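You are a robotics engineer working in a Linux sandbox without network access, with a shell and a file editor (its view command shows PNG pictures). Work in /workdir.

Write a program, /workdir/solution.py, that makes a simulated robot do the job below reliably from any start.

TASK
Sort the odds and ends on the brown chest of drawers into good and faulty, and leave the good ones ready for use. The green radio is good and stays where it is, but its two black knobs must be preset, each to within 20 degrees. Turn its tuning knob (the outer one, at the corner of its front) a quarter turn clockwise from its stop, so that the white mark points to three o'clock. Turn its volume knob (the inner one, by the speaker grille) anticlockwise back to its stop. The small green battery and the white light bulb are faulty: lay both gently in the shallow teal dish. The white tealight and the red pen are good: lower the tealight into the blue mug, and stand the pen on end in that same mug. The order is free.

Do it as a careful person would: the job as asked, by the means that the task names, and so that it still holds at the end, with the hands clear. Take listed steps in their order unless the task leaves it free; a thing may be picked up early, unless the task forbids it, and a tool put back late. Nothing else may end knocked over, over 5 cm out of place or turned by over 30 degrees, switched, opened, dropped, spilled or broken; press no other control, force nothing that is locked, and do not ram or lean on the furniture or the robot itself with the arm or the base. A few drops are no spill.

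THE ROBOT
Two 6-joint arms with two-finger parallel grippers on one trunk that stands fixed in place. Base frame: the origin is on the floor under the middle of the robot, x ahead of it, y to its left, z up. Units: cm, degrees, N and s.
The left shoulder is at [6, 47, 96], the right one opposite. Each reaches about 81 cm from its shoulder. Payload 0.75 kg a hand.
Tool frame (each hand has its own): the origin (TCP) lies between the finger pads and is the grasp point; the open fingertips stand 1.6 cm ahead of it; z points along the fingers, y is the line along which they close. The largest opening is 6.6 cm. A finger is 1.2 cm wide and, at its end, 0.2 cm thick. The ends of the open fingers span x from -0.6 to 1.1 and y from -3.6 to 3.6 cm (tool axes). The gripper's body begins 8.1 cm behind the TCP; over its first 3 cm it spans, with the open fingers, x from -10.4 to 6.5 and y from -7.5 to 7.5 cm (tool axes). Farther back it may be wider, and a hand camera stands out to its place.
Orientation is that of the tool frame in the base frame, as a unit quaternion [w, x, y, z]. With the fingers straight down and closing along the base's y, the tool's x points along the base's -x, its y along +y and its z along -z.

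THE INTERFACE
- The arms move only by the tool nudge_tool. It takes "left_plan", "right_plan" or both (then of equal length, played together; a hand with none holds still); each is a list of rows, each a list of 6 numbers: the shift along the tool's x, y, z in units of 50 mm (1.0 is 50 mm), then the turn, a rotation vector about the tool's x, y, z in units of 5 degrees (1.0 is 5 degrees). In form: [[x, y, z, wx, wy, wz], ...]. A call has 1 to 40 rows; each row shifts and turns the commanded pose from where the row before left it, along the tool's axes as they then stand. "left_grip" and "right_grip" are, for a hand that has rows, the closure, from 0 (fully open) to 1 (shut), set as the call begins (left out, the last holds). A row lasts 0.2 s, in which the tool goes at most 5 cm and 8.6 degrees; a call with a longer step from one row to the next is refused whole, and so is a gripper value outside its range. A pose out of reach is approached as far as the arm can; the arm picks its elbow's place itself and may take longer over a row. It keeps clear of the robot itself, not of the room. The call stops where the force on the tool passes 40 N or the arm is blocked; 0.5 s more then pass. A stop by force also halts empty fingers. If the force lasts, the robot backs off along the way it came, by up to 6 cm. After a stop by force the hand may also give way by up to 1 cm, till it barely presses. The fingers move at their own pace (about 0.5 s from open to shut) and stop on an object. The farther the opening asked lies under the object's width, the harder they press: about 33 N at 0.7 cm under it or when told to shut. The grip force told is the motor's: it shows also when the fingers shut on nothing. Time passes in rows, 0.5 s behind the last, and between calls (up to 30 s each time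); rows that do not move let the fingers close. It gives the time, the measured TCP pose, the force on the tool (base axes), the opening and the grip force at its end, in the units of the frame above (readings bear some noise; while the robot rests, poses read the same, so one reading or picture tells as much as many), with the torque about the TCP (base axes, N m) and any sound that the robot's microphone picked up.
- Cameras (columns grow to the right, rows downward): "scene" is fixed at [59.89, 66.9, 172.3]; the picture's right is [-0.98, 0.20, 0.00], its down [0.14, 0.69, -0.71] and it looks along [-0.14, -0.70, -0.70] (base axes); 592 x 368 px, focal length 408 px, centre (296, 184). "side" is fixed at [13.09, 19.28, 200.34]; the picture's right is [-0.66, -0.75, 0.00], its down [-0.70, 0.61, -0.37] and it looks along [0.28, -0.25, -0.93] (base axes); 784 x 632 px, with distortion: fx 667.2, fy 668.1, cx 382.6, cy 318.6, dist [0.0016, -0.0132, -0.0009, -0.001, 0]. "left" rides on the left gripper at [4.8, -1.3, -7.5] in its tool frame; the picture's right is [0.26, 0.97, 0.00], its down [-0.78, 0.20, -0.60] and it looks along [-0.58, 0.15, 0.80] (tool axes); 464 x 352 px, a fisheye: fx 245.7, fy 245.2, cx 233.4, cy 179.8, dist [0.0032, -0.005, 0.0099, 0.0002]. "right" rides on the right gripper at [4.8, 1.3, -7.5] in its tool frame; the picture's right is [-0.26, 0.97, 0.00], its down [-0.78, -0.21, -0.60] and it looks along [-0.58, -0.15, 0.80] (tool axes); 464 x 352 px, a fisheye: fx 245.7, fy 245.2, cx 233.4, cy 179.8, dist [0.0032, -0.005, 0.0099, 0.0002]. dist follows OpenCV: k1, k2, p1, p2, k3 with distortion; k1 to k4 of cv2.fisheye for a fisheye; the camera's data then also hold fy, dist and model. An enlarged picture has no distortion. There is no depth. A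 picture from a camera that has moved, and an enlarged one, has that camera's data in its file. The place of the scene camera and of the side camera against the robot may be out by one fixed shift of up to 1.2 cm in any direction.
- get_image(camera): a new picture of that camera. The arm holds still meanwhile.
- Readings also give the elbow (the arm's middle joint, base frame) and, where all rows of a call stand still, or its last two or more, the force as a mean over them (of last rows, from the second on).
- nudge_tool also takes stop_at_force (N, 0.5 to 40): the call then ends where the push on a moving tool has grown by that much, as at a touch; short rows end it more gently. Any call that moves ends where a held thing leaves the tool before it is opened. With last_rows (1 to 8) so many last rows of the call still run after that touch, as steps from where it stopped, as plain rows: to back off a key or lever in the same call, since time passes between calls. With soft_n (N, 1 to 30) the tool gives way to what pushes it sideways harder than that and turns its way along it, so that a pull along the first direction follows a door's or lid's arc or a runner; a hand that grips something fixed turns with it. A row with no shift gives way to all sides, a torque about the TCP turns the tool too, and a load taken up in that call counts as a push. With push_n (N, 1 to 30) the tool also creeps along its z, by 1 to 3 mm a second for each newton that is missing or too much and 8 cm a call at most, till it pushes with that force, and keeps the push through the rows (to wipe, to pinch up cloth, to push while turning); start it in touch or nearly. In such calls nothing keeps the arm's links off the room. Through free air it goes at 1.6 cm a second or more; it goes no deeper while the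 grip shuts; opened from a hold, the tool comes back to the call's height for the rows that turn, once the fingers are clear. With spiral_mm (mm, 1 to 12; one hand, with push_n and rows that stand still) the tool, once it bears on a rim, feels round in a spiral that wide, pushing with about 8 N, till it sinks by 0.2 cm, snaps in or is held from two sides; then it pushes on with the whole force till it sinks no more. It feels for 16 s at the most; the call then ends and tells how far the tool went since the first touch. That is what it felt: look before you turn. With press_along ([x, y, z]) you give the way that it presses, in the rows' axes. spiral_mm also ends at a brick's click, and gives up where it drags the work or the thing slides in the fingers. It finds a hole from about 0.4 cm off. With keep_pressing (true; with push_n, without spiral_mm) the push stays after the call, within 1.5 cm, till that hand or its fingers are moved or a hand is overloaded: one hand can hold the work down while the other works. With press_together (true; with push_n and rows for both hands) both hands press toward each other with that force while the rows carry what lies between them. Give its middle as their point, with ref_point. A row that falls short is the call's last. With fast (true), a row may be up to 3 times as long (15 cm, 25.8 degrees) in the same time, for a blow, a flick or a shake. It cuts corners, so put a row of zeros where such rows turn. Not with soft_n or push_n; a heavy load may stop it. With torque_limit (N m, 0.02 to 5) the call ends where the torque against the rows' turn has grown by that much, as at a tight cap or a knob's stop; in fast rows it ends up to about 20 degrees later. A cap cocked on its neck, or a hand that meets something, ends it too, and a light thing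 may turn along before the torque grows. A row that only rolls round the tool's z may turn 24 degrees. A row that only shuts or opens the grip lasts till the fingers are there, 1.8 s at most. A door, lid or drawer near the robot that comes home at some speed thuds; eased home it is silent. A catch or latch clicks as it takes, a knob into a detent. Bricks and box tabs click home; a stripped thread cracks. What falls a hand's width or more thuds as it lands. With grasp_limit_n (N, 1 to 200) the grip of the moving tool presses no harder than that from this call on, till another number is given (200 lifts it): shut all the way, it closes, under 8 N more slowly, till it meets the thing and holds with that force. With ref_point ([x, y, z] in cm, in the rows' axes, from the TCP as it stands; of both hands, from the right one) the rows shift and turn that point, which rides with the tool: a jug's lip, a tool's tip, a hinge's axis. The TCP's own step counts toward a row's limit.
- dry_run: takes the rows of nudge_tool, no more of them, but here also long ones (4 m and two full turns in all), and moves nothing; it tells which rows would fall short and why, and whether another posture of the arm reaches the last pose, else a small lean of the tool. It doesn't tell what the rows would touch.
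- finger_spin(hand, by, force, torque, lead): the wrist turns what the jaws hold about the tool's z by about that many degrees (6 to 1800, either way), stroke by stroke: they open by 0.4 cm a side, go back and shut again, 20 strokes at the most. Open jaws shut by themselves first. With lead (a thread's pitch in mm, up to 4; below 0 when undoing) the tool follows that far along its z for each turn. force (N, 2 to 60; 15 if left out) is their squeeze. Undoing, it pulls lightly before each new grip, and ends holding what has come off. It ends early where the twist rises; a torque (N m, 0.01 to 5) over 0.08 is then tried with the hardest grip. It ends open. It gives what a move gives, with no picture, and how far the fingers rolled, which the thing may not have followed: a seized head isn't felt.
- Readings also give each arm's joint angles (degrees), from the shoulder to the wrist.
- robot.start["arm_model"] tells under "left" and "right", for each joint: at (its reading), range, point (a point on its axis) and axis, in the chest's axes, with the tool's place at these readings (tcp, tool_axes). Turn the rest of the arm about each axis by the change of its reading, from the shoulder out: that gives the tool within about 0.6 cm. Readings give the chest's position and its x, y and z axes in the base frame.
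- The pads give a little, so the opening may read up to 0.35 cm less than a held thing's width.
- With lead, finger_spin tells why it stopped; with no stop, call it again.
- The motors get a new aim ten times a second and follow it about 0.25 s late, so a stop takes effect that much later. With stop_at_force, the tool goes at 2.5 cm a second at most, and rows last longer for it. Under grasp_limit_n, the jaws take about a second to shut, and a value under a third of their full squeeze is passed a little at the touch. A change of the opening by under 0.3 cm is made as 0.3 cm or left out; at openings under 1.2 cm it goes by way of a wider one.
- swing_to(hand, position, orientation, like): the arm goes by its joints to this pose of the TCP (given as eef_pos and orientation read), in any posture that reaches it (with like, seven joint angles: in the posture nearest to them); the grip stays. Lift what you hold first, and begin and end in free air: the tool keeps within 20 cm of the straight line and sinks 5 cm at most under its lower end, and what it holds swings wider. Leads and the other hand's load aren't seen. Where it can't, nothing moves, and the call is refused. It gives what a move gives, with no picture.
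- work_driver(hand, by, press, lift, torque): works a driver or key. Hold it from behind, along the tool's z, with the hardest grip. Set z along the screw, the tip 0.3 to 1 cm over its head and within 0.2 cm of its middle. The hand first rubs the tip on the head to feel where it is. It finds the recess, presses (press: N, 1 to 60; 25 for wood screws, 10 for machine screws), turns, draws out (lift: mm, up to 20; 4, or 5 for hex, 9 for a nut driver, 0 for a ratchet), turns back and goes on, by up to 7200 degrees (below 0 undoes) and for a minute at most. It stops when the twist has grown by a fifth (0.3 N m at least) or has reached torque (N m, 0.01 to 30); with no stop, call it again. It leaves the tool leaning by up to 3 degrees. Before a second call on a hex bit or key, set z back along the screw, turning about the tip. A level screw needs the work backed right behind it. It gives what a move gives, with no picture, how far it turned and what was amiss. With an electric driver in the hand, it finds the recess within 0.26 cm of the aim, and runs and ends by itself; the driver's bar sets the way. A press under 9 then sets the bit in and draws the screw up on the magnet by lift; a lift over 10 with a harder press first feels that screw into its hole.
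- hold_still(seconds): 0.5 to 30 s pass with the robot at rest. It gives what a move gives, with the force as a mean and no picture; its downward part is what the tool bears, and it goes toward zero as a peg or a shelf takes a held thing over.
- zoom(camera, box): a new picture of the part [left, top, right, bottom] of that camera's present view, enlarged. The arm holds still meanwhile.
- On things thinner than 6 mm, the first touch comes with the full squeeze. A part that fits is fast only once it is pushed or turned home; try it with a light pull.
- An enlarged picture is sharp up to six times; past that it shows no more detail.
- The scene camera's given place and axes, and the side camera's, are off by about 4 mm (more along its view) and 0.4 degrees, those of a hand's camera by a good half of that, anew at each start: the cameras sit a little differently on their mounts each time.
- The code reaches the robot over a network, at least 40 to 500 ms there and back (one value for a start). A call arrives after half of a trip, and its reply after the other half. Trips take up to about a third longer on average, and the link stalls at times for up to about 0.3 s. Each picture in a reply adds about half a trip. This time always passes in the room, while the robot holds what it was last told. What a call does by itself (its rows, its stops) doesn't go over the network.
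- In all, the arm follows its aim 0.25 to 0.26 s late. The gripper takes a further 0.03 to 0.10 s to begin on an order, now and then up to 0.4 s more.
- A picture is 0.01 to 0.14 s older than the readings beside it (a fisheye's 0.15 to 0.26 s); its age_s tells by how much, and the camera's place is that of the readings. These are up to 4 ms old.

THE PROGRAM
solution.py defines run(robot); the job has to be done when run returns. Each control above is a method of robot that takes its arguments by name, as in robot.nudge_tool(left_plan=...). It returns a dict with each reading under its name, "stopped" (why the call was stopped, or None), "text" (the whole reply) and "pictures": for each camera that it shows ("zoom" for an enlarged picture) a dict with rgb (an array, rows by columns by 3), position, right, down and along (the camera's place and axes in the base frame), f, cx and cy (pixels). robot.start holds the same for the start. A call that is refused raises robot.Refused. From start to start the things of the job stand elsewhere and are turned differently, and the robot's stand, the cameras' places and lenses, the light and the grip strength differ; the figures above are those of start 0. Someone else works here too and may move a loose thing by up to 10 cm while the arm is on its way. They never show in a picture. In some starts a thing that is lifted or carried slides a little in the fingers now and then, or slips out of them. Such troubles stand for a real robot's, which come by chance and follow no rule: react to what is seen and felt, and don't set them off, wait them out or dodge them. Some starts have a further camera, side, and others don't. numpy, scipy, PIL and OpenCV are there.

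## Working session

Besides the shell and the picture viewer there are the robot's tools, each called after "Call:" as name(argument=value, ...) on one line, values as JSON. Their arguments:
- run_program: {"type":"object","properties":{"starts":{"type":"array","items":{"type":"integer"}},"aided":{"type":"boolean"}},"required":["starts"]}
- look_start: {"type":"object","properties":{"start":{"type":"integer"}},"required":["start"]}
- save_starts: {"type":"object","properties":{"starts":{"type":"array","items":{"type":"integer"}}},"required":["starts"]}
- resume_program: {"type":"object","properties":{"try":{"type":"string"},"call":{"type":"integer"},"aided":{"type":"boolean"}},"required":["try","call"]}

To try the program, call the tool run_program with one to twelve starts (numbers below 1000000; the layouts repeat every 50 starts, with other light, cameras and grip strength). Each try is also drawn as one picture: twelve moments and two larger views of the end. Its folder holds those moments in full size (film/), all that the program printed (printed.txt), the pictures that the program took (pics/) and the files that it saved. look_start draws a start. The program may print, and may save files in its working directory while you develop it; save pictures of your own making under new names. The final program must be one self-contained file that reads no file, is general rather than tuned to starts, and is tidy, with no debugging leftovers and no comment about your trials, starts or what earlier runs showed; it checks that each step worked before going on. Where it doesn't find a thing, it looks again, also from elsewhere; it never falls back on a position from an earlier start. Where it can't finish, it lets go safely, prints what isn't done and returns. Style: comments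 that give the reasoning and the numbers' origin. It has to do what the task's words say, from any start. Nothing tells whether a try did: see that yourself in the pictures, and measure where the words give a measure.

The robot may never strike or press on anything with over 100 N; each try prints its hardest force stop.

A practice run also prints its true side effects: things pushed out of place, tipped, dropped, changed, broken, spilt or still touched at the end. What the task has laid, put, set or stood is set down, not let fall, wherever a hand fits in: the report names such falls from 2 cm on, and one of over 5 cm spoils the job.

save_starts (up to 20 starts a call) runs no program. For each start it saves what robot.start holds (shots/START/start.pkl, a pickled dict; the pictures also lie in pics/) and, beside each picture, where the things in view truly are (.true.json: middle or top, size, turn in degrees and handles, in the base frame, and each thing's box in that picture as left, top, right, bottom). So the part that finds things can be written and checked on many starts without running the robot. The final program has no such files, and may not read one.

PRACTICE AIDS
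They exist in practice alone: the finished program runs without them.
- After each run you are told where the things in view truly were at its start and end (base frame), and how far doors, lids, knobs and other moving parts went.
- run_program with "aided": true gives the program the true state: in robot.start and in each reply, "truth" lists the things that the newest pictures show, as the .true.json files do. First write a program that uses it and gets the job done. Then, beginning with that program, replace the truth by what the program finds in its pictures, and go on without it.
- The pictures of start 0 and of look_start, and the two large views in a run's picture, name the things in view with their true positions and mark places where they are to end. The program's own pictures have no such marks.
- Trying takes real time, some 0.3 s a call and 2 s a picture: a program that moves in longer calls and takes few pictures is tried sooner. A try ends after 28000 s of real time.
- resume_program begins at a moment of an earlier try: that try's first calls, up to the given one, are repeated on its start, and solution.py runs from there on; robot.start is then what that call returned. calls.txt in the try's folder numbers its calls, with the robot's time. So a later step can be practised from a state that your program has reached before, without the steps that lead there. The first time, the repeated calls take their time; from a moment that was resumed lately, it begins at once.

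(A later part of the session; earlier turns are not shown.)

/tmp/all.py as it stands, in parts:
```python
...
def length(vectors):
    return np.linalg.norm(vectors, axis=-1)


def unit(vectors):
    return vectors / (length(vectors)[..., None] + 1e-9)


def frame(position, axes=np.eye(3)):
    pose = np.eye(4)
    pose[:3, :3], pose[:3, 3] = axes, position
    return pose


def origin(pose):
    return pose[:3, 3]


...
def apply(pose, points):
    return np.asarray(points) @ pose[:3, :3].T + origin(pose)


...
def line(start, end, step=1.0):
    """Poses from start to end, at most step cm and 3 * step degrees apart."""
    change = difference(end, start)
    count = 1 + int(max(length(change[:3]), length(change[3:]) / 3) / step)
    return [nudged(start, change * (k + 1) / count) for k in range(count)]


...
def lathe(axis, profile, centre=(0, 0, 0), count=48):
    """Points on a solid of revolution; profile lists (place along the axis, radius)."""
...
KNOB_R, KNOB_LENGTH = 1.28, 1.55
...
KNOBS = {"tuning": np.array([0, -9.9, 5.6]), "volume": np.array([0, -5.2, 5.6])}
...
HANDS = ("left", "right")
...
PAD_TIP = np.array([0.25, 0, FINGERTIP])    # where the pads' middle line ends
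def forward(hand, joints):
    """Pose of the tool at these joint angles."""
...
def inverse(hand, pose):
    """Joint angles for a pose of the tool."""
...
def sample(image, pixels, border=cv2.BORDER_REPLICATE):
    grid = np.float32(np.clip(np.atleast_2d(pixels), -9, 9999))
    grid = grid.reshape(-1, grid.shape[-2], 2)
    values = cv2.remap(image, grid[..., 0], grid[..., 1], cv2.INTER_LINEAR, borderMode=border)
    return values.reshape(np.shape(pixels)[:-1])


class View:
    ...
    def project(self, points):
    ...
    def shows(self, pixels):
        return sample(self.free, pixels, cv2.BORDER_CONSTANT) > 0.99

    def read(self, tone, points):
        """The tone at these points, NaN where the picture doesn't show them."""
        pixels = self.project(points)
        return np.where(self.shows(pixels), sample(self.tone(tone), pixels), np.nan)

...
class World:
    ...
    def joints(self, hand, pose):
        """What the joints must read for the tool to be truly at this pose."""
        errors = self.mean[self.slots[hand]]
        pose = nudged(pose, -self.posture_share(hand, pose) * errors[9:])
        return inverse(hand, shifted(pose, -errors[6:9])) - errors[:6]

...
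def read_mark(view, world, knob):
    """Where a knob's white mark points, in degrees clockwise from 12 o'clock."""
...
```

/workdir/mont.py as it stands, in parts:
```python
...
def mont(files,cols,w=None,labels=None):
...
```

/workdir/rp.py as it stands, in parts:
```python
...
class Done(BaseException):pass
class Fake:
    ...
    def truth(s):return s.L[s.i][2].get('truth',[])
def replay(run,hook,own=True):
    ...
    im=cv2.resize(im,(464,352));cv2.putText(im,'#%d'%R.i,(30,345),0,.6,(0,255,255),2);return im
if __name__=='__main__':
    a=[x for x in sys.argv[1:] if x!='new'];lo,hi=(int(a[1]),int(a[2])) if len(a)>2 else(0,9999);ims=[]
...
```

View /workdir/v/o0.png

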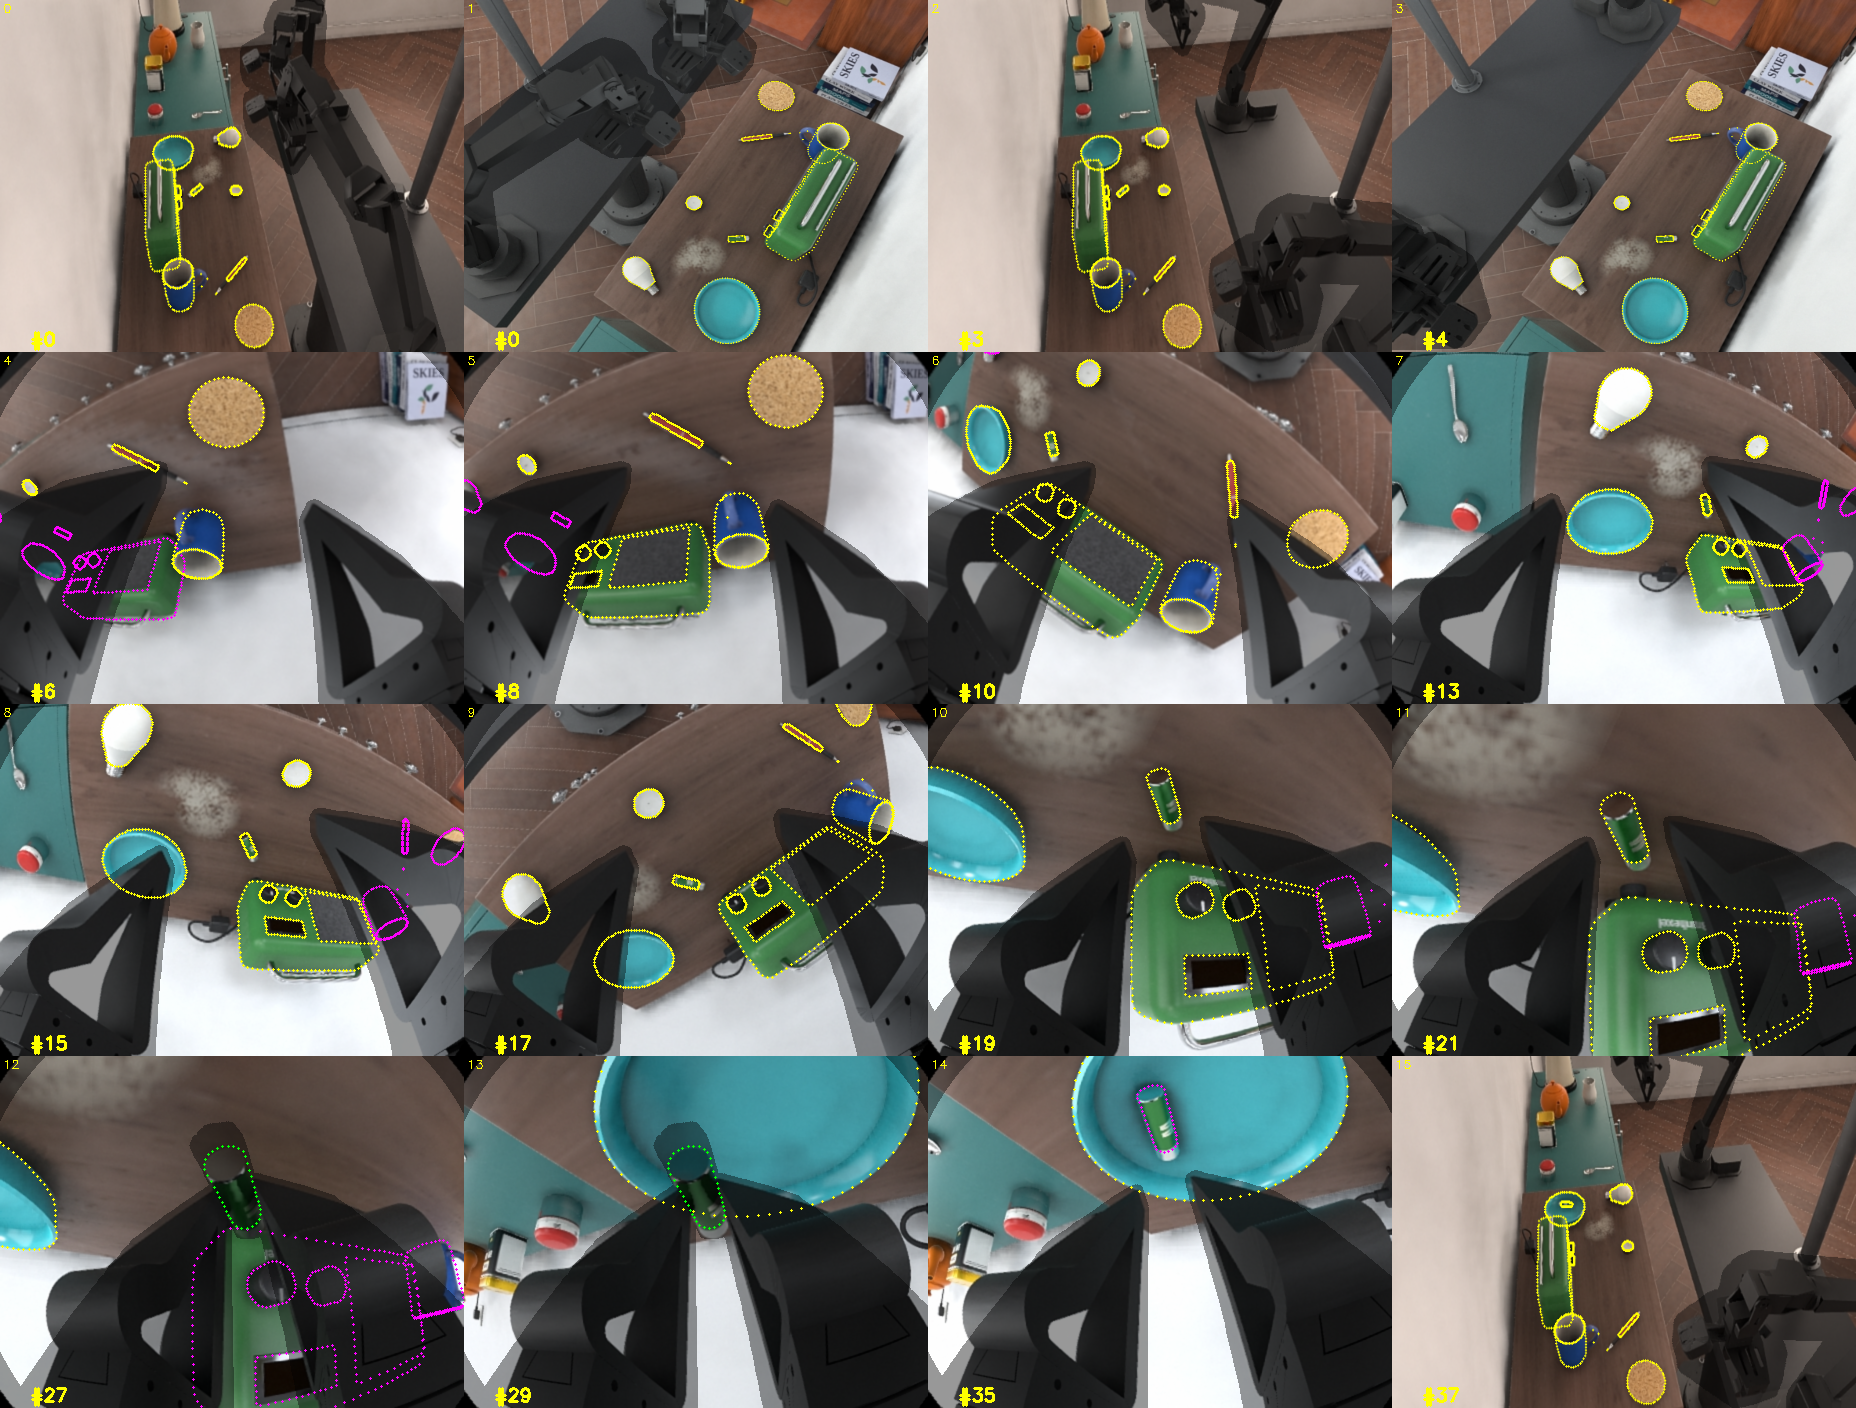

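View /workdir/v/o1.png

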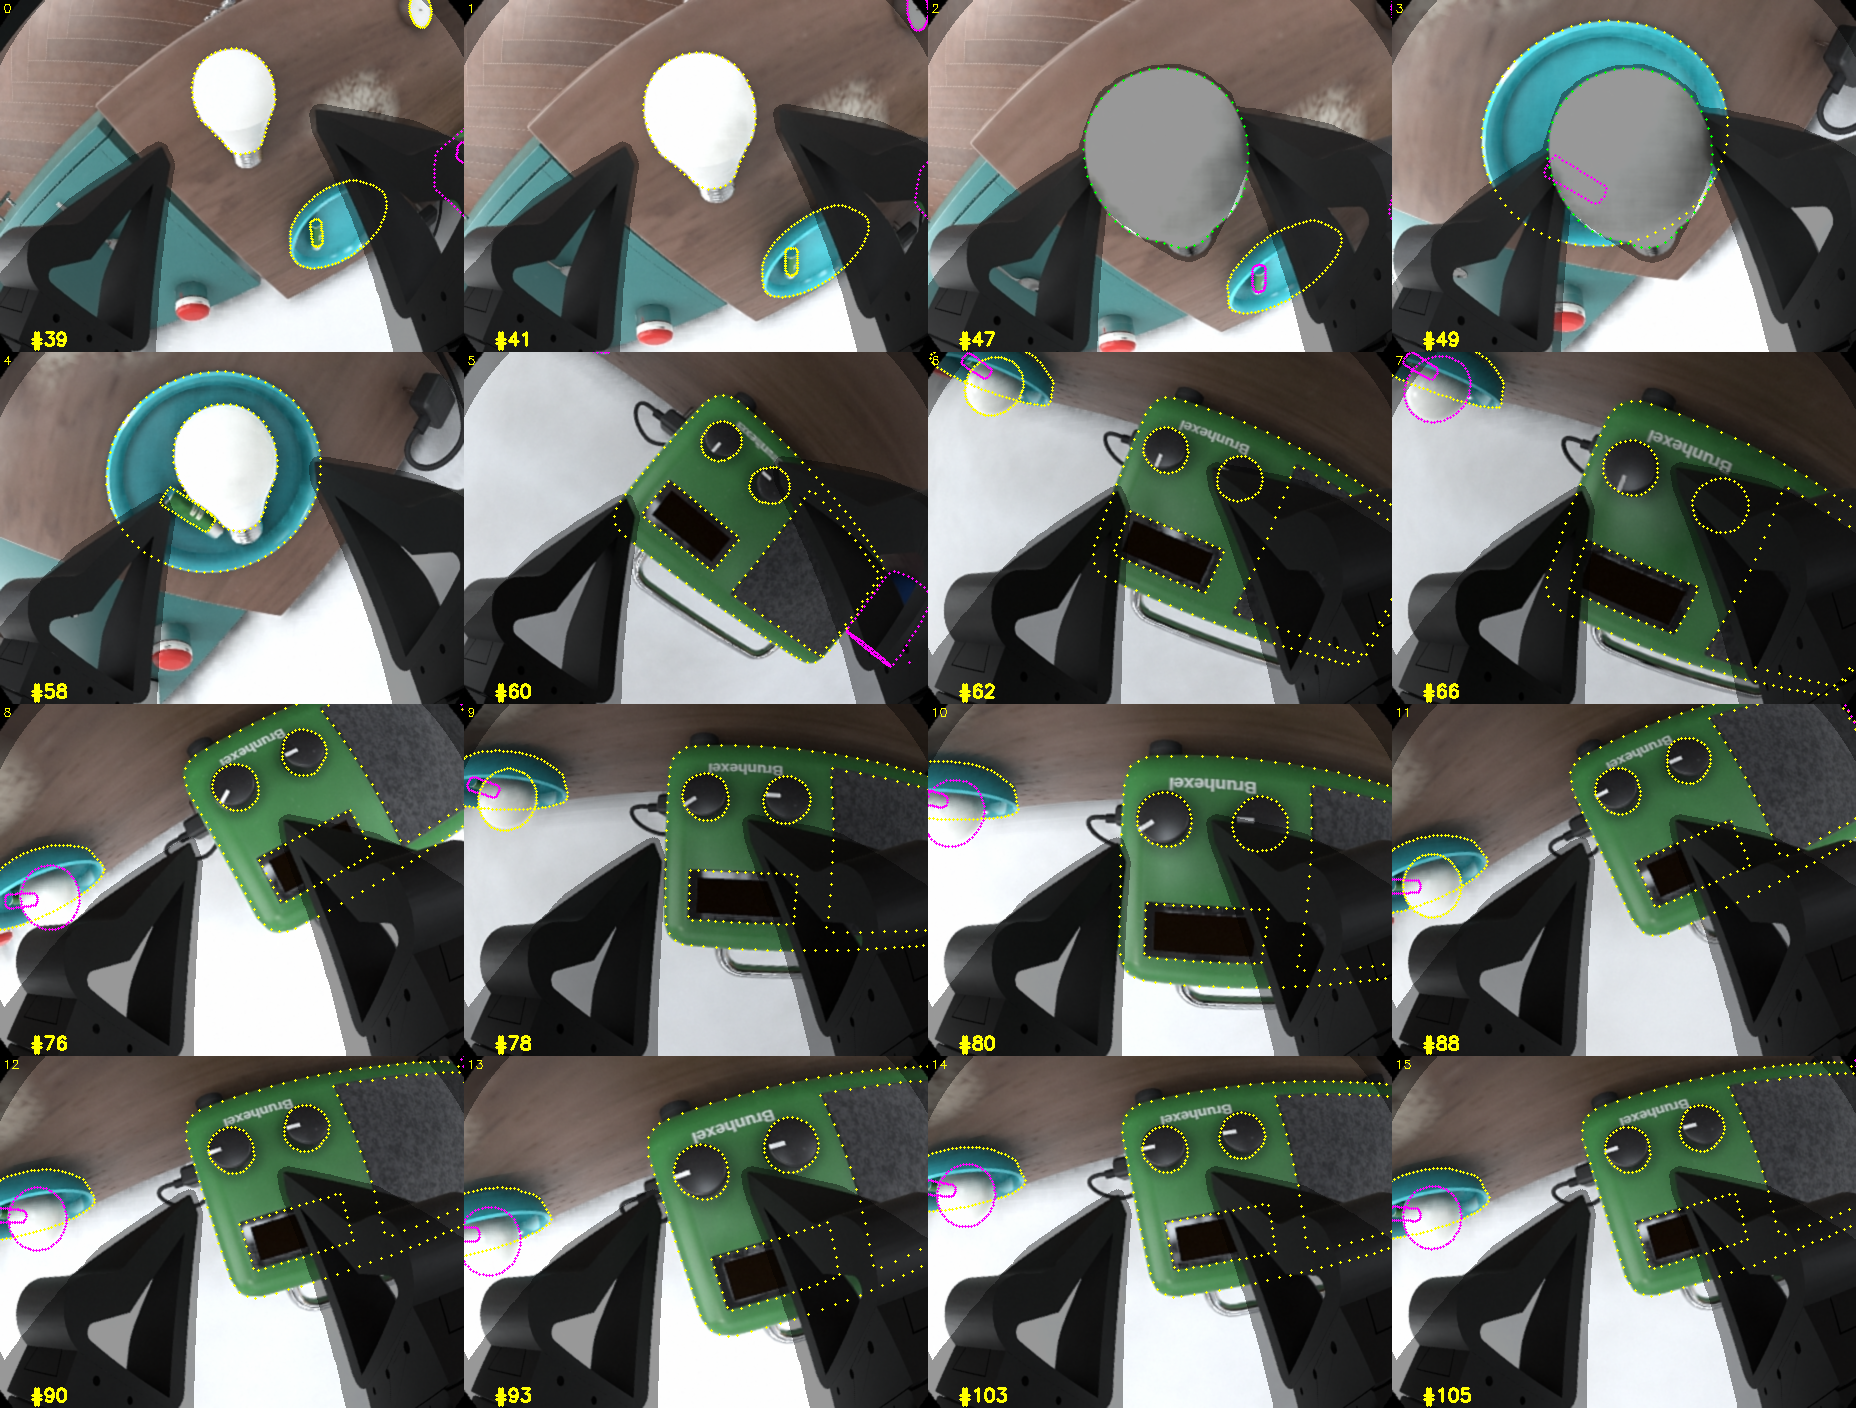

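View /workdir/v/o2.png

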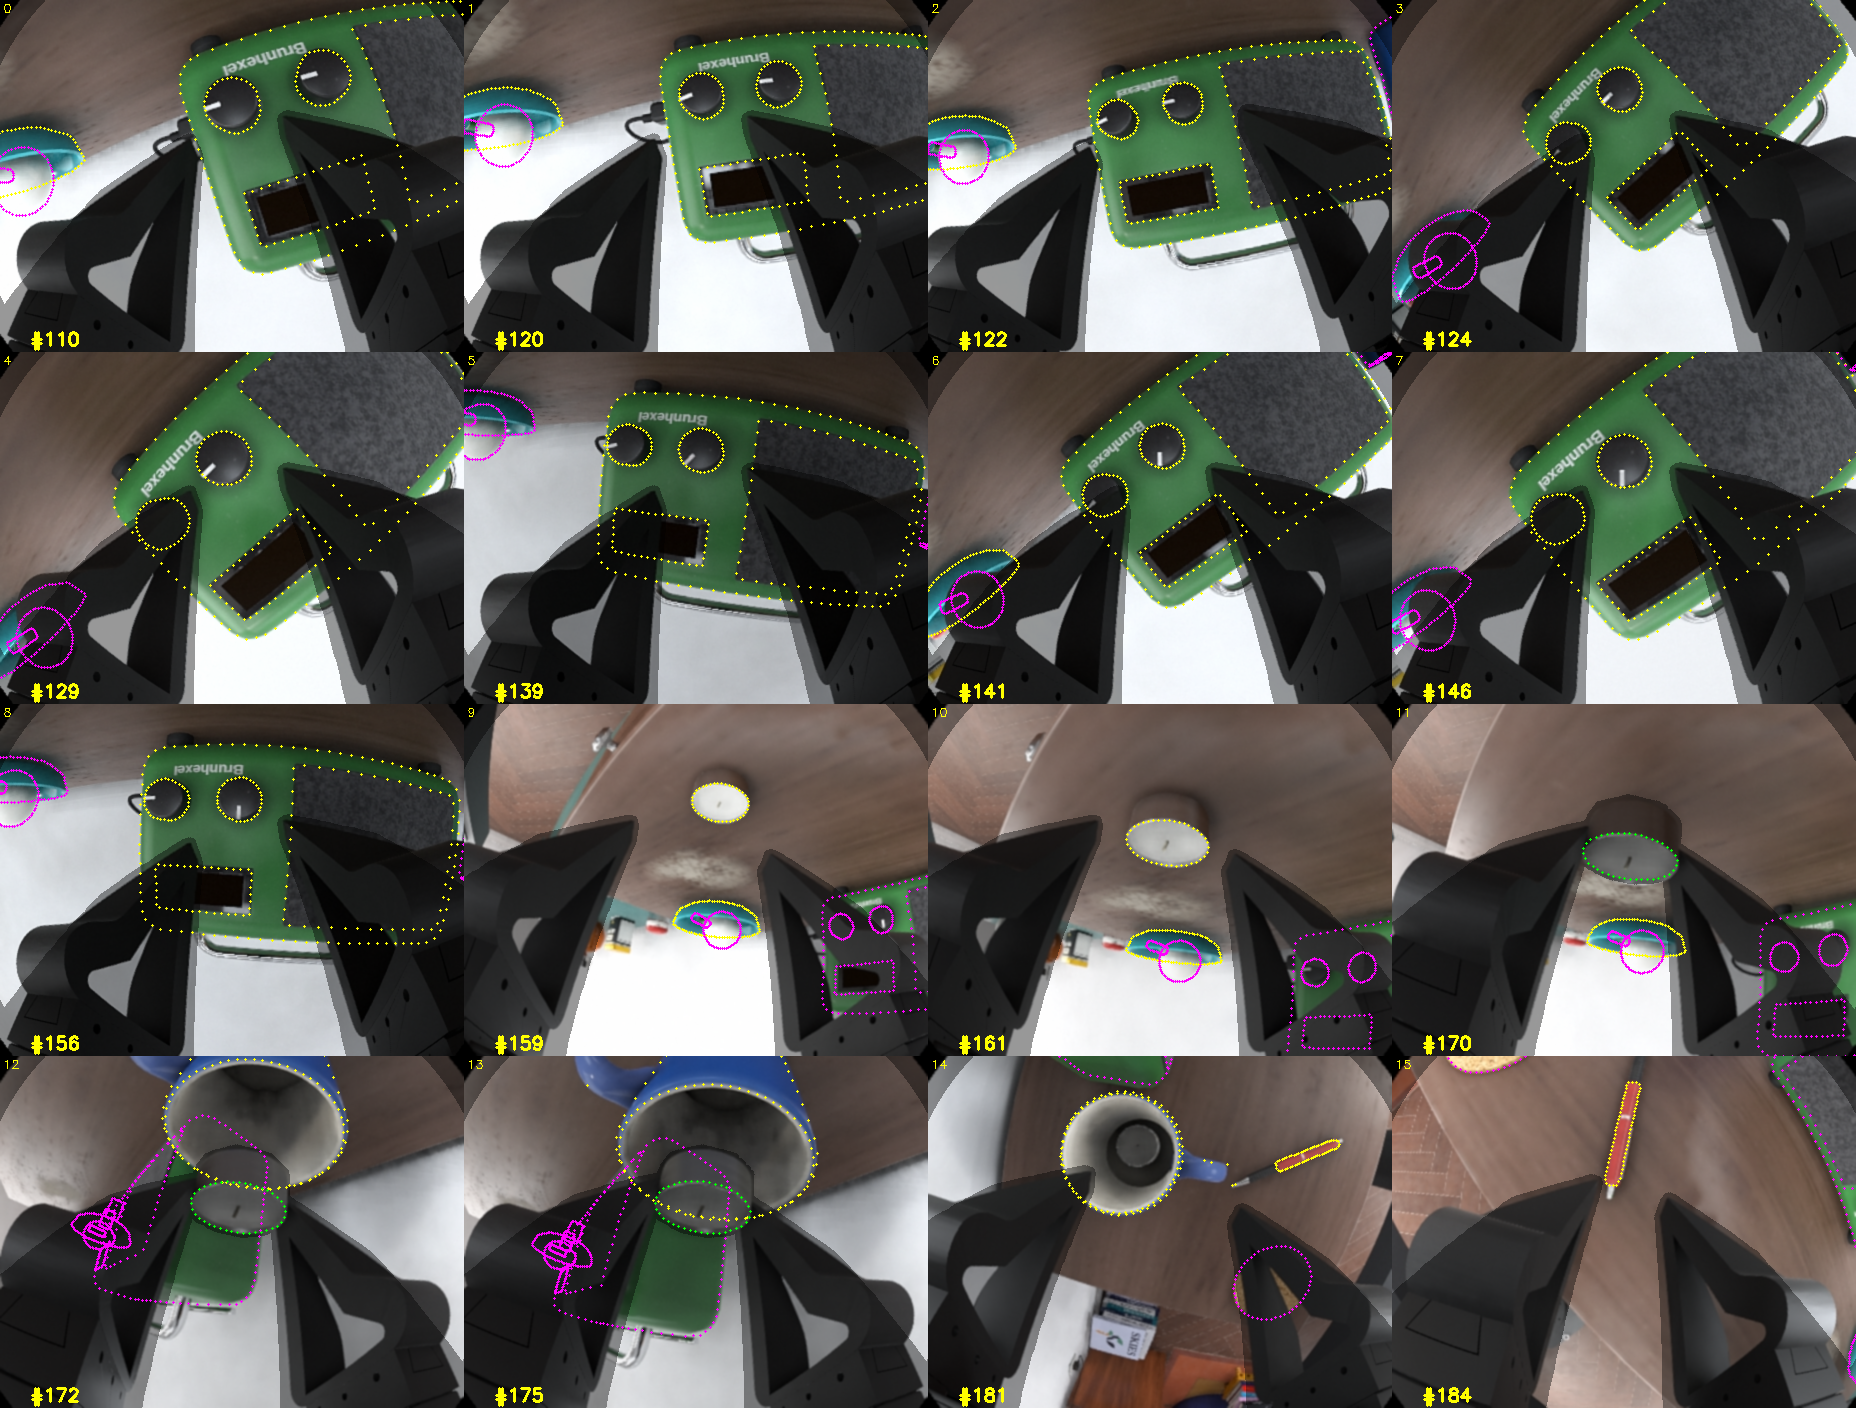

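```bash
cd /workdir && cat > rc.py <<'E'
# controller trace: python3 rc.py RUN first last
exec(open('rp.py').read().split("if __name__")[0])
lo,hi=int(sys.argv[2]),int(sys.argv[3]);done=[]
def hook(R,G,job,cam,v):
    if R.i>hi:raise Done('')
    if done:return
    done.append(1);f=G['Arm'].follow
    def follow(a,path,free=True,**k):
        q0=a.joints.copy()
        try:f(a,path,free,**k)
        finally:
            if lo<=R.i<=hi:
                e=apply(forward(a.hand,a.joints),PAD_TIP)-apply(forward(a.hand,path[-1]),PAD_TIP)
                print(R.i,'F' if free else 'c','want',(path[-1]-q0).round(1),'qerr',(a.joints-path[-1]).round(1),'tip',e.round(2),'lag',(a.joints-inverse(a.hand,a.command)).round(1),a.joints[2:].round() if len(path)>5 else '')
    G['Arm'].follow=follow
replay(sys.argv[1],hook)
E
python3 rc.py 007_start4 104 170 | sed 's/  */ /g'
```

```text
104 F want [-1. -2.3 3.9 -0.6 -4.8 6.4] qerr [ 0. -0.1 0.3 -1. 0.1 0.8] tip [ 0.05 -0.06 0.1 ] lag [ 0.1 1.8 -0.2 0. 0.1 -0.1] 
106 F want [-2. 4.5 -4.8 1. -1.5 -1.9] qerr [ 0. 0.2 0.3 0.5 -0.1 -0.3] tip [-0.15 -0.06 -0.51] lag [ 0.1 -0.7 1. 0.1 -0. -0.1] [ 77. -68. 42. 95.]
107 F want [-0. -0.2 -0.3 -0.5 0.1 0.3] qerr [-0.1 -0.2 -0.4 -0.1 -0.2 0.4] tip [0.17 0.15 0.5 ] lag [ 0. 1.9 0.6 0.4 -0.2 -0.1] 
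108 F want [ 0.1 0.2 0.4 0.1 0.2 -0.4] qerr [-0.1 0.3 0.3 -0.2 -0. -0.2] tip [-0.01 -0.18 -0.52] lag [-0. -0.5 -0. 0.2 -0.4 0.1] 
109 F want [ 0.1 -0.3 -0.3 0.2 0. 0.2] qerr [-0.1 -0.3 -0.3 0.4 0. 0.1] tip [ 0.12 -0.04 0.44] lag [-0.1 1.9 0.6 0.4 -0.4 -0.2] 
111 F want [-1.5 4.3 -4.2 0.2 -1. -1.8] qerr [ 0. 0.7 -0.6 0.4 0.1 -0.8] tip [ 0.07 0.14 -0.4 ] lag [ 0.1 -0.2 -0. 0.8 0. -0.6] [ 72. -67. 41. 92.]
112 F want [-0. -0.7 0.6 -0.4 -0.1 0.8] qerr [-0.1 -0.6 0.4 -0.7 -0.1 0.7] tip [ 0.06 -0.09 0.6 ] lag [ 0. 2. -0.6 0.5 -0.1 -0.3] 
113 F want [ 0.1 0.6 -0.4 0.7 0.1 -0.7] qerr [-0.1 0.4 0.1 0.3 -0.1 -0.2] tip [-0.01 -0.15 -0.58] lag [-0. -0.4 0.5 0.5 -0.5 -0.1] 
114 F want [ 0.1 -0.4 -0.1 -0.3 0.1 0.2] qerr [-0. -0.4 0. -0.3 -0.1 -0. ] tip [0.08 0.02 0.53] lag [-0.2 2. 0.5 0.6 -0.6 -0.5] 
117 c want [ 1.3 3.1 -4.5 2.1 5.9 -8.9] qerr [ 0.1 -0.3 -0.8 0.1 0.7 -0.3] tip [0.13 0.05 0.89] lag [-0.1 -1.2 -0.3 0.3 0.1 -0.4] 
119 c want [ 4.1 -7.7 9.5 -0.7 2.5 3.5] qerr [ 0. -0. 0.2 -0.5 0.2 0.4] tip [-0.01 -0.09 -0.01] lag [-0.2 1.8 -0.2 0.1 -0.4 -0.2] [ 77. -67. 51. 88.]
121 F want [ 2.9 2.3 -8.5 9.7 4. -6.3] qerr [-0. 0.7 -0.3 0.1 0.3 -0.2] tip [ 0.03 -0.02 -0.59] lag [-0.2 -0.2 0.2 0.3 -0.4 -0.3] [ 68. -57. 55. 81.]
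123 F want [ -2.8 -4. 19.2 -37.9 -17.8 63. ] qerr [-0.1 -1. 0.6 -0.2 -0.4 0.3] tip [-0.12 -0.06 0.64] lag [-0. 1.6 -0.1 0.5 -0.4 -0.4] [ 87. -95. 36. 144.]
125 F want [-1.9 5.6 -6.6 0.7 -1.5 -2.4] qerr [ 0.2 0.9 -0.4 -0.3 0.5 0.6] tip [ 0.01 0.11 -0.61] lag [ 0.1 -0.3 0.4 -0.2 0.1 0.6] [ 80. -94. 35. 142.]
126 F want [-0.2 -0.9 0.4 0.3 -0.5 -0.6] qerr [-0.1 -0.7 0.3 -0.1 -0.1 -0.1] tip [ 0.01 -0.14 0.58] lag [ 0. 1.9 -0.2 -0.3 0. 0.5] 
127 F want [ 0.1 0.7 -0.3 0.1 0.1 0.1] qerr [-0.1 0.7 -0.4 0.6 -0.1 -0.5] tip [ 0.13 -0.04 -0.58] lag [-0.1 -0.3 0.3 0.3 -0.1 0. ] 
128 F want [ 0.1 -0.7 0.4 -0.6 0.1 0.5] qerr [-0. -0.6 -0. 0. -0.2 -0.2] tip [0.02 0.06 0.63] lag [-0.2 2. -0.6 0.7 -0.1 -0.5] 
130 F want [-1.5 4.9 -6. 1.8 -1.1 -3. ] qerr [ 0. 0.7 -0.1 -0.1 0. 0.1] tip [ 0. -0.01 -0.72] lag [ 0. -0.2 0.2 0.2 0.1 -0.1] [ 74. -92. 33. 139.]
131 F want [-0. -0.7 0.1 0.1 -0. -0.1] qerr [-0.1 -0.6 -0.2 0.6 -0.2 -0.4] tip [0.06 0.08 0.77] lag [-0. 2.2 -0.1 0.7 -0.2 -0.5] 
132 F want [ 0.1 0.6 0.2 -0.6 0.2 0.4] qerr [-0. 0.4 0.1 -1.1 -0. 0.8] tip [ 0.04 -0.01 -0.39] lag [-0. -0.4 -0.6 0.1 -0.6 -0. ] 
133 F want [ 0. -0.4 -0.1 1.1 0. -0.8] qerr [ 0. -0.4 0. 0.5 0.2 -0.4] tip [-0. -0.07 0.35] lag [ 0. 2.2 0.3 0.2 -0.4 -0. ] 
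136 c want [ 5.7 15.6 -30.8 21.7 29.6 -70.4] qerr [ 0. 0.4 -1.4 -0.2 0.3 -0.8] tip [0.17 0.15 0.48] lag [-0.2 -0.3 -1.1 0. -0.3 -0.8] [ 42. -69. 63. 67.]
138 c want [ 4.7 -8.3 12.3 -1.1 2.8 5.9] qerr [ 0.1 0.6 -0.7 -0.2 0.8 -0.2] tip [-0.03 -0.02 -0.16] lag [-0.1 2.7 -1.3 0.4 0.2 -0.7] [ 53. -71. 67. 72.]
140 F want [ -5.7 -16.2 30.9 -18.7 -27.7 62.2] qerr [ 0. -0. -0.3 0.2 0.3 -0.4] tip [0.07 0.02 0.25] lag [ 0.1 2. -0.9 0.8 0.1 -0.8] [ 84. -89. 39. 134.]
142 F want [-2. 4.7 -5.7 0.4 -2. -2.2] qerr [-0.1 0.5 0.2 -0.2 0.1 0.3] tip [ 0.01 -0.18 -0.71] lag [-0. -0.3 0.2 0.1 0.2 -0.1] [ 78. -89. 37. 132.]
143 F want [ 0.1 -0.5 -0.2 0.2 -0.1 -0.3] qerr [-0.1 -0.6 -0. 0.2 -0.3 -0.3] tip [0.06 0.02 0.59] lag [-0.1 2. 0.2 0.3 -0.1 -0.4] 
144 F want [ 0.1 0.6 0. -0.2 0.3 0.3] qerr [ 0.1 0.4 -0.2 -0.5 0.3 0.8] tip [ 0.03 0.04 -0.21] lag [-0.2 -0.4 0. 0.3 -0.2 -0. ] 
145 F want [-0.1 -0.4 0.2 0.5 -0.3 -0.8] qerr [ 0.1 -0.6 0.4 0.5 0.1 -0.6] tip [-0.21 -0.07 0.31] lag [-0. 1.8 -0.3 0.4 0.3 -0.2] 
147 F want [-1.6 5. -6.5 1.3 -1.1 -2.6] qerr [-0.1 0.8 -0.6 0.4 -0.4 -0.5] tip [ 0.08 0.16 -0.58] lag [ 0. -0.3 0.1 0.8 -0.1 -0.7] [ 71. -86. 35. 128.]
148 F want [ 0.1 -0.8 0.6 -0.4 0.4 0.5] qerr [-0.1 -0.2 -0.3 -0.2 0.2 0.3] tip [ 0.19 -0.01 0.6 ] lag [-0.1 2.4 -1.2 1. -0.3 -0.8] 
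149 F want [ 0.1 0.2 0.3 0.2 -0.2 -0.3] qerr [-0.1 0.2 0.8 -0.3 -0.3 0.3] tip [-0.17 -0.19 -0.8 ] lag [-0.1 -0.3 -0.3 0.3 -0.2 -0.1] 
150 F want [ 0.1 -0.2 -0.8 0.3 0.3 -0.3] qerr [-0. -0.2 -0.8 0.6 0.4 -0.8] tip [0.2 0.02 0.68] lag [-0. 2.4 -0.2 0.9 -0.2 -0.9] 
153 c want [ 4.7 12.8 -24.6 16.3 24.5 -55.9] qerr [ 0.3 0.1 -1. -1.3 0. 0.6] tip [0.12 0.43 0.95] lag [ 0. -0.4 -1.2 -0.4 -0.2 -0.3] [ 45. -71. 60. 73.]
155 c want [ 4.4 -7.9 11.6 0. 3.4 4.2] qerr [ 0.1 -0.1 0.6 -1. -0.1 1.3] tip [ 0.02 -0.05 0.03] lag [-0.2 2.2 -0.5 -0.1 -0.3 -0. ] [ 58. -72. 63. 78.]
157 F want [-57.8 -71.6 39.6 70.7 44.3 -77.3] qerr [-0.7 0.4 0.7 -0.2 -0.1 0.3] tip [-0.02 -0.34 -0.51] lag [-0.6 0.8 -0.3 0.6 -0.3 -0.6] [ 98. -1. 107. 1.]
158 F want [-61.9 60.4 -36.6 1.8 -54.3 -3.5] qerr [-1.7 -0.3 -0.8 1.2 0.9 -1.4] tip [-1.34 -0.83 0.74] lag [ 0.2 -0.5 0.2 -0.2 0.7 0.3] [61. 1. 52. -3.]
160 F want [ 1.6 8.2 -5.4 -1.3 -2.6 1.5] qerr [-0.1 -0.2 0.7 -0.3 -0.7 0.5] tip [-0.18 -0.04 -0.17] lag [-0.1 -0.7 0.8 -0.1 0. 0.3] [56. -0. 49. -1.]
162 F want [ 0. 2.2 -2.3 0.3 0.2 -0.5] qerr [ 0.1 -0. -0.3 -0.2 0.3 0.2] tip [0.07 0.01 0.15] lag [-0. -0.7 0.6 -0.7 -0.1 1. ] 
163 F want [-0.1 0. 0.3 0.2 -0.3 -0.2] qerr [ 0.1 0.3 -0.3 0.5 0. -0.5] tip [ 0.21 0.04 -0.11] lag [-0.1 -0.5 -0.6 -0.2 0.3 0.4] 
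164 F want [-0.1 -0.3 0.3 -0.5 -0. 0.5] qerr [ 0.1 -0.3 0.7 -0. -0.2 -0.2] tip [-0.04 0.18 -0.06] lag [-0.1 2.1 0.1 0.2 0.1 -0.1] 
165 F want [-0.1 0.3 -0.7 0. 0.2 0.2] qerr [ 0.1 -0.2 0. -0.1 -0.1 0.1] tip [ 0.08 -0.01 0.17] lag [-0. -0.9 1. 0. -0.2 -0. ] 
166 c want [-0.1 1.3 -1.1 0.1 0.1 -0.1] qerr [ 0.1 0.4 -0.7 0.3 0.3 -0. ] tip [ 0.23 -0.02 -0.01] lag [-0. -0.6 0.4 0.1 0.1 -0. ] 
169 c want [-0. -1.1 -2.8 -0.1 3.8 0.1] qerr [ 0.1 0.9 -1.9 0.3 1. 0.1] tip [ 0.28 -0.15 0.12] lag [-0. 2.8 -0.8 0. 0.8 0. ] [46. 1. 55. -2.]
```

```bash
cd /workdir && cat > rk.py <<'E'
exec(open('rp.py').read().split("if __name__")[0])
ims=[]
def hook(R,G,job,cam,v):
    w=job.world
    if cam not in HANDS or 'radio' not in v.seen:return
    for knob in KNOBS:
        pose=w.pose('radio')@frame(KNOBS[knob]);ray=origin(pose)-origin(v.pose)
        if length(ray)>22 or unit(ray)[0]<.85 or not v.shows(v.project(apply(pose,lathe([-1,0,0],[(1.5,1.3)])))).all():continue
        t=[x['now'] for x in R.truth() if knob in x['name']]
        try:m=read_mark(v,w,knob)
        except Trouble:m=np.nan
        g=np.linspace(-1.8,1.8,200);P=np.stack(np.broadcast_arrays(-KNOB_LENGTH,-g[None],-g[:,None]),-1)
        px=v.project(apply(pose,P));im=np.uint8(np.clip(np.dstack([sample(c,px) for c in v.channels[::-1]])*1.3,0,255))
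        cv2.circle(im,(100,100),int(1.28/1.8*100),(0,255,255));cv2.circle(im,(100,100),2,(0,255,255))
        if t:cv2.line(im,(100,100),(int(100+90*np.sin(np.radians(t[0]))),int(100-90*np.cos(np.radians(t[0])))),(0,0,255))
        print(R.i,knob[:3],t,'%.1f'%m,unit(ray).round(2),end='; ');ims.append(im)
for r in sys.argv[1:]:replay(r,hook)
cv2.imwrite('v/a.png',mont(ims[:32],8,200))
E
python3 rk.py 007_start4
```

```text
21 tun [0.0] -9.6 [ 0.85  0.51 -0.11]; 60 tun [0.0] -0.8 [ 0.95  0.03 -0.31]; 62 tun [0.0] 2.9 [ 0.97 -0.19 -0.17]; 66 tun [0.0] 1.1 [ 0.98 -0.15 -0.1 ]; 76 tun [56.6] 63.1 [ 0.96  0.02 -0.29]; 76 vol [89.8] 96.3 [ 0.91  0.3  -0.28]; 78 tun [56.6] 62.3 [ 0.97 -0.11 -0.23]; 78 vol [89.8] 92.4 [ 0.95  0.19 -0.23]; 80 tun [56.6] 60.2 [ 0.98 -0.13 -0.15]; 88 tun [89.6] 96.5 [ 0.95 -0.02 -0.3 ]; 88 vol [89.9] 96.3 [ 0.92  0.26 -0.29]; 90 tun [89.6] 96.2 [ 0.96 -0.05 -0.26]; 90 vol [89.9] 95.9 [ 0.94  0.24 -0.26]; 93 tun [89.6] 94.5 [ 0.98 -0.06 -0.18]; 93 vol [89.9] 92.8 [ 0.94  0.29 -0.18]; 103 tun [90.5] 97.9 [ 0.97 -0.06 -0.24]; 103 vol [89.9] 96.4 [ 0.94  0.23 -0.24]; 105 tun [90.5] 97.9 [ 0.97 -0.04 -0.26]; 105 vol [89.9] 96.4 [ 0.94  0.25 -0.25]; 110 tun [90.5] 96.7 [ 0.97 -0.06 -0.22]; 110 vol [89.9] 95.4 [ 0.93  0.28 -0.21]; 120 tun [78.5] 85.4 [ 0.97 -0.07 -0.24]; 120 vol [90.0] 96.1 [ 0.95  0.22 -0.24]; 122 tun [78.5] 85.4 [ 0.93 -0.26 -0.27]; 122 vol [90.0] 97.5 [ 0.96 -0.   -0.28]; 124 vol [90.0] 95.7 [ 0.98  0.02 -0.2 ]; 129 vol [90.0] 95.6 [ 0.99 -0.03 -0.16]; 139 tun [76.4] 80.6 [ 0.92 -0.38 -0.1 ]; 139 vol [37.2] 41.4 [ 0.99 -0.11 -0.11]; 141 vol [37.2] 41.3 [ 0.98  0.   -0.18]; 146 vol [37.2] 40.8 [ 0.99 -0.03 -0.13]; 156 tun [90.2] 92.9 [ 0.93 -0.36 -0.11]; 156 vol [0.0] 1.8 [ 0.99 -0.08 -0.12]; Trouble: no place to look from.
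Trouble: no place to look from.
Trouble: no place to look from.
Trouble: no place to look from.
Trouble: no place to look from.
Trouble: no place to look from.
Not done: pen
```

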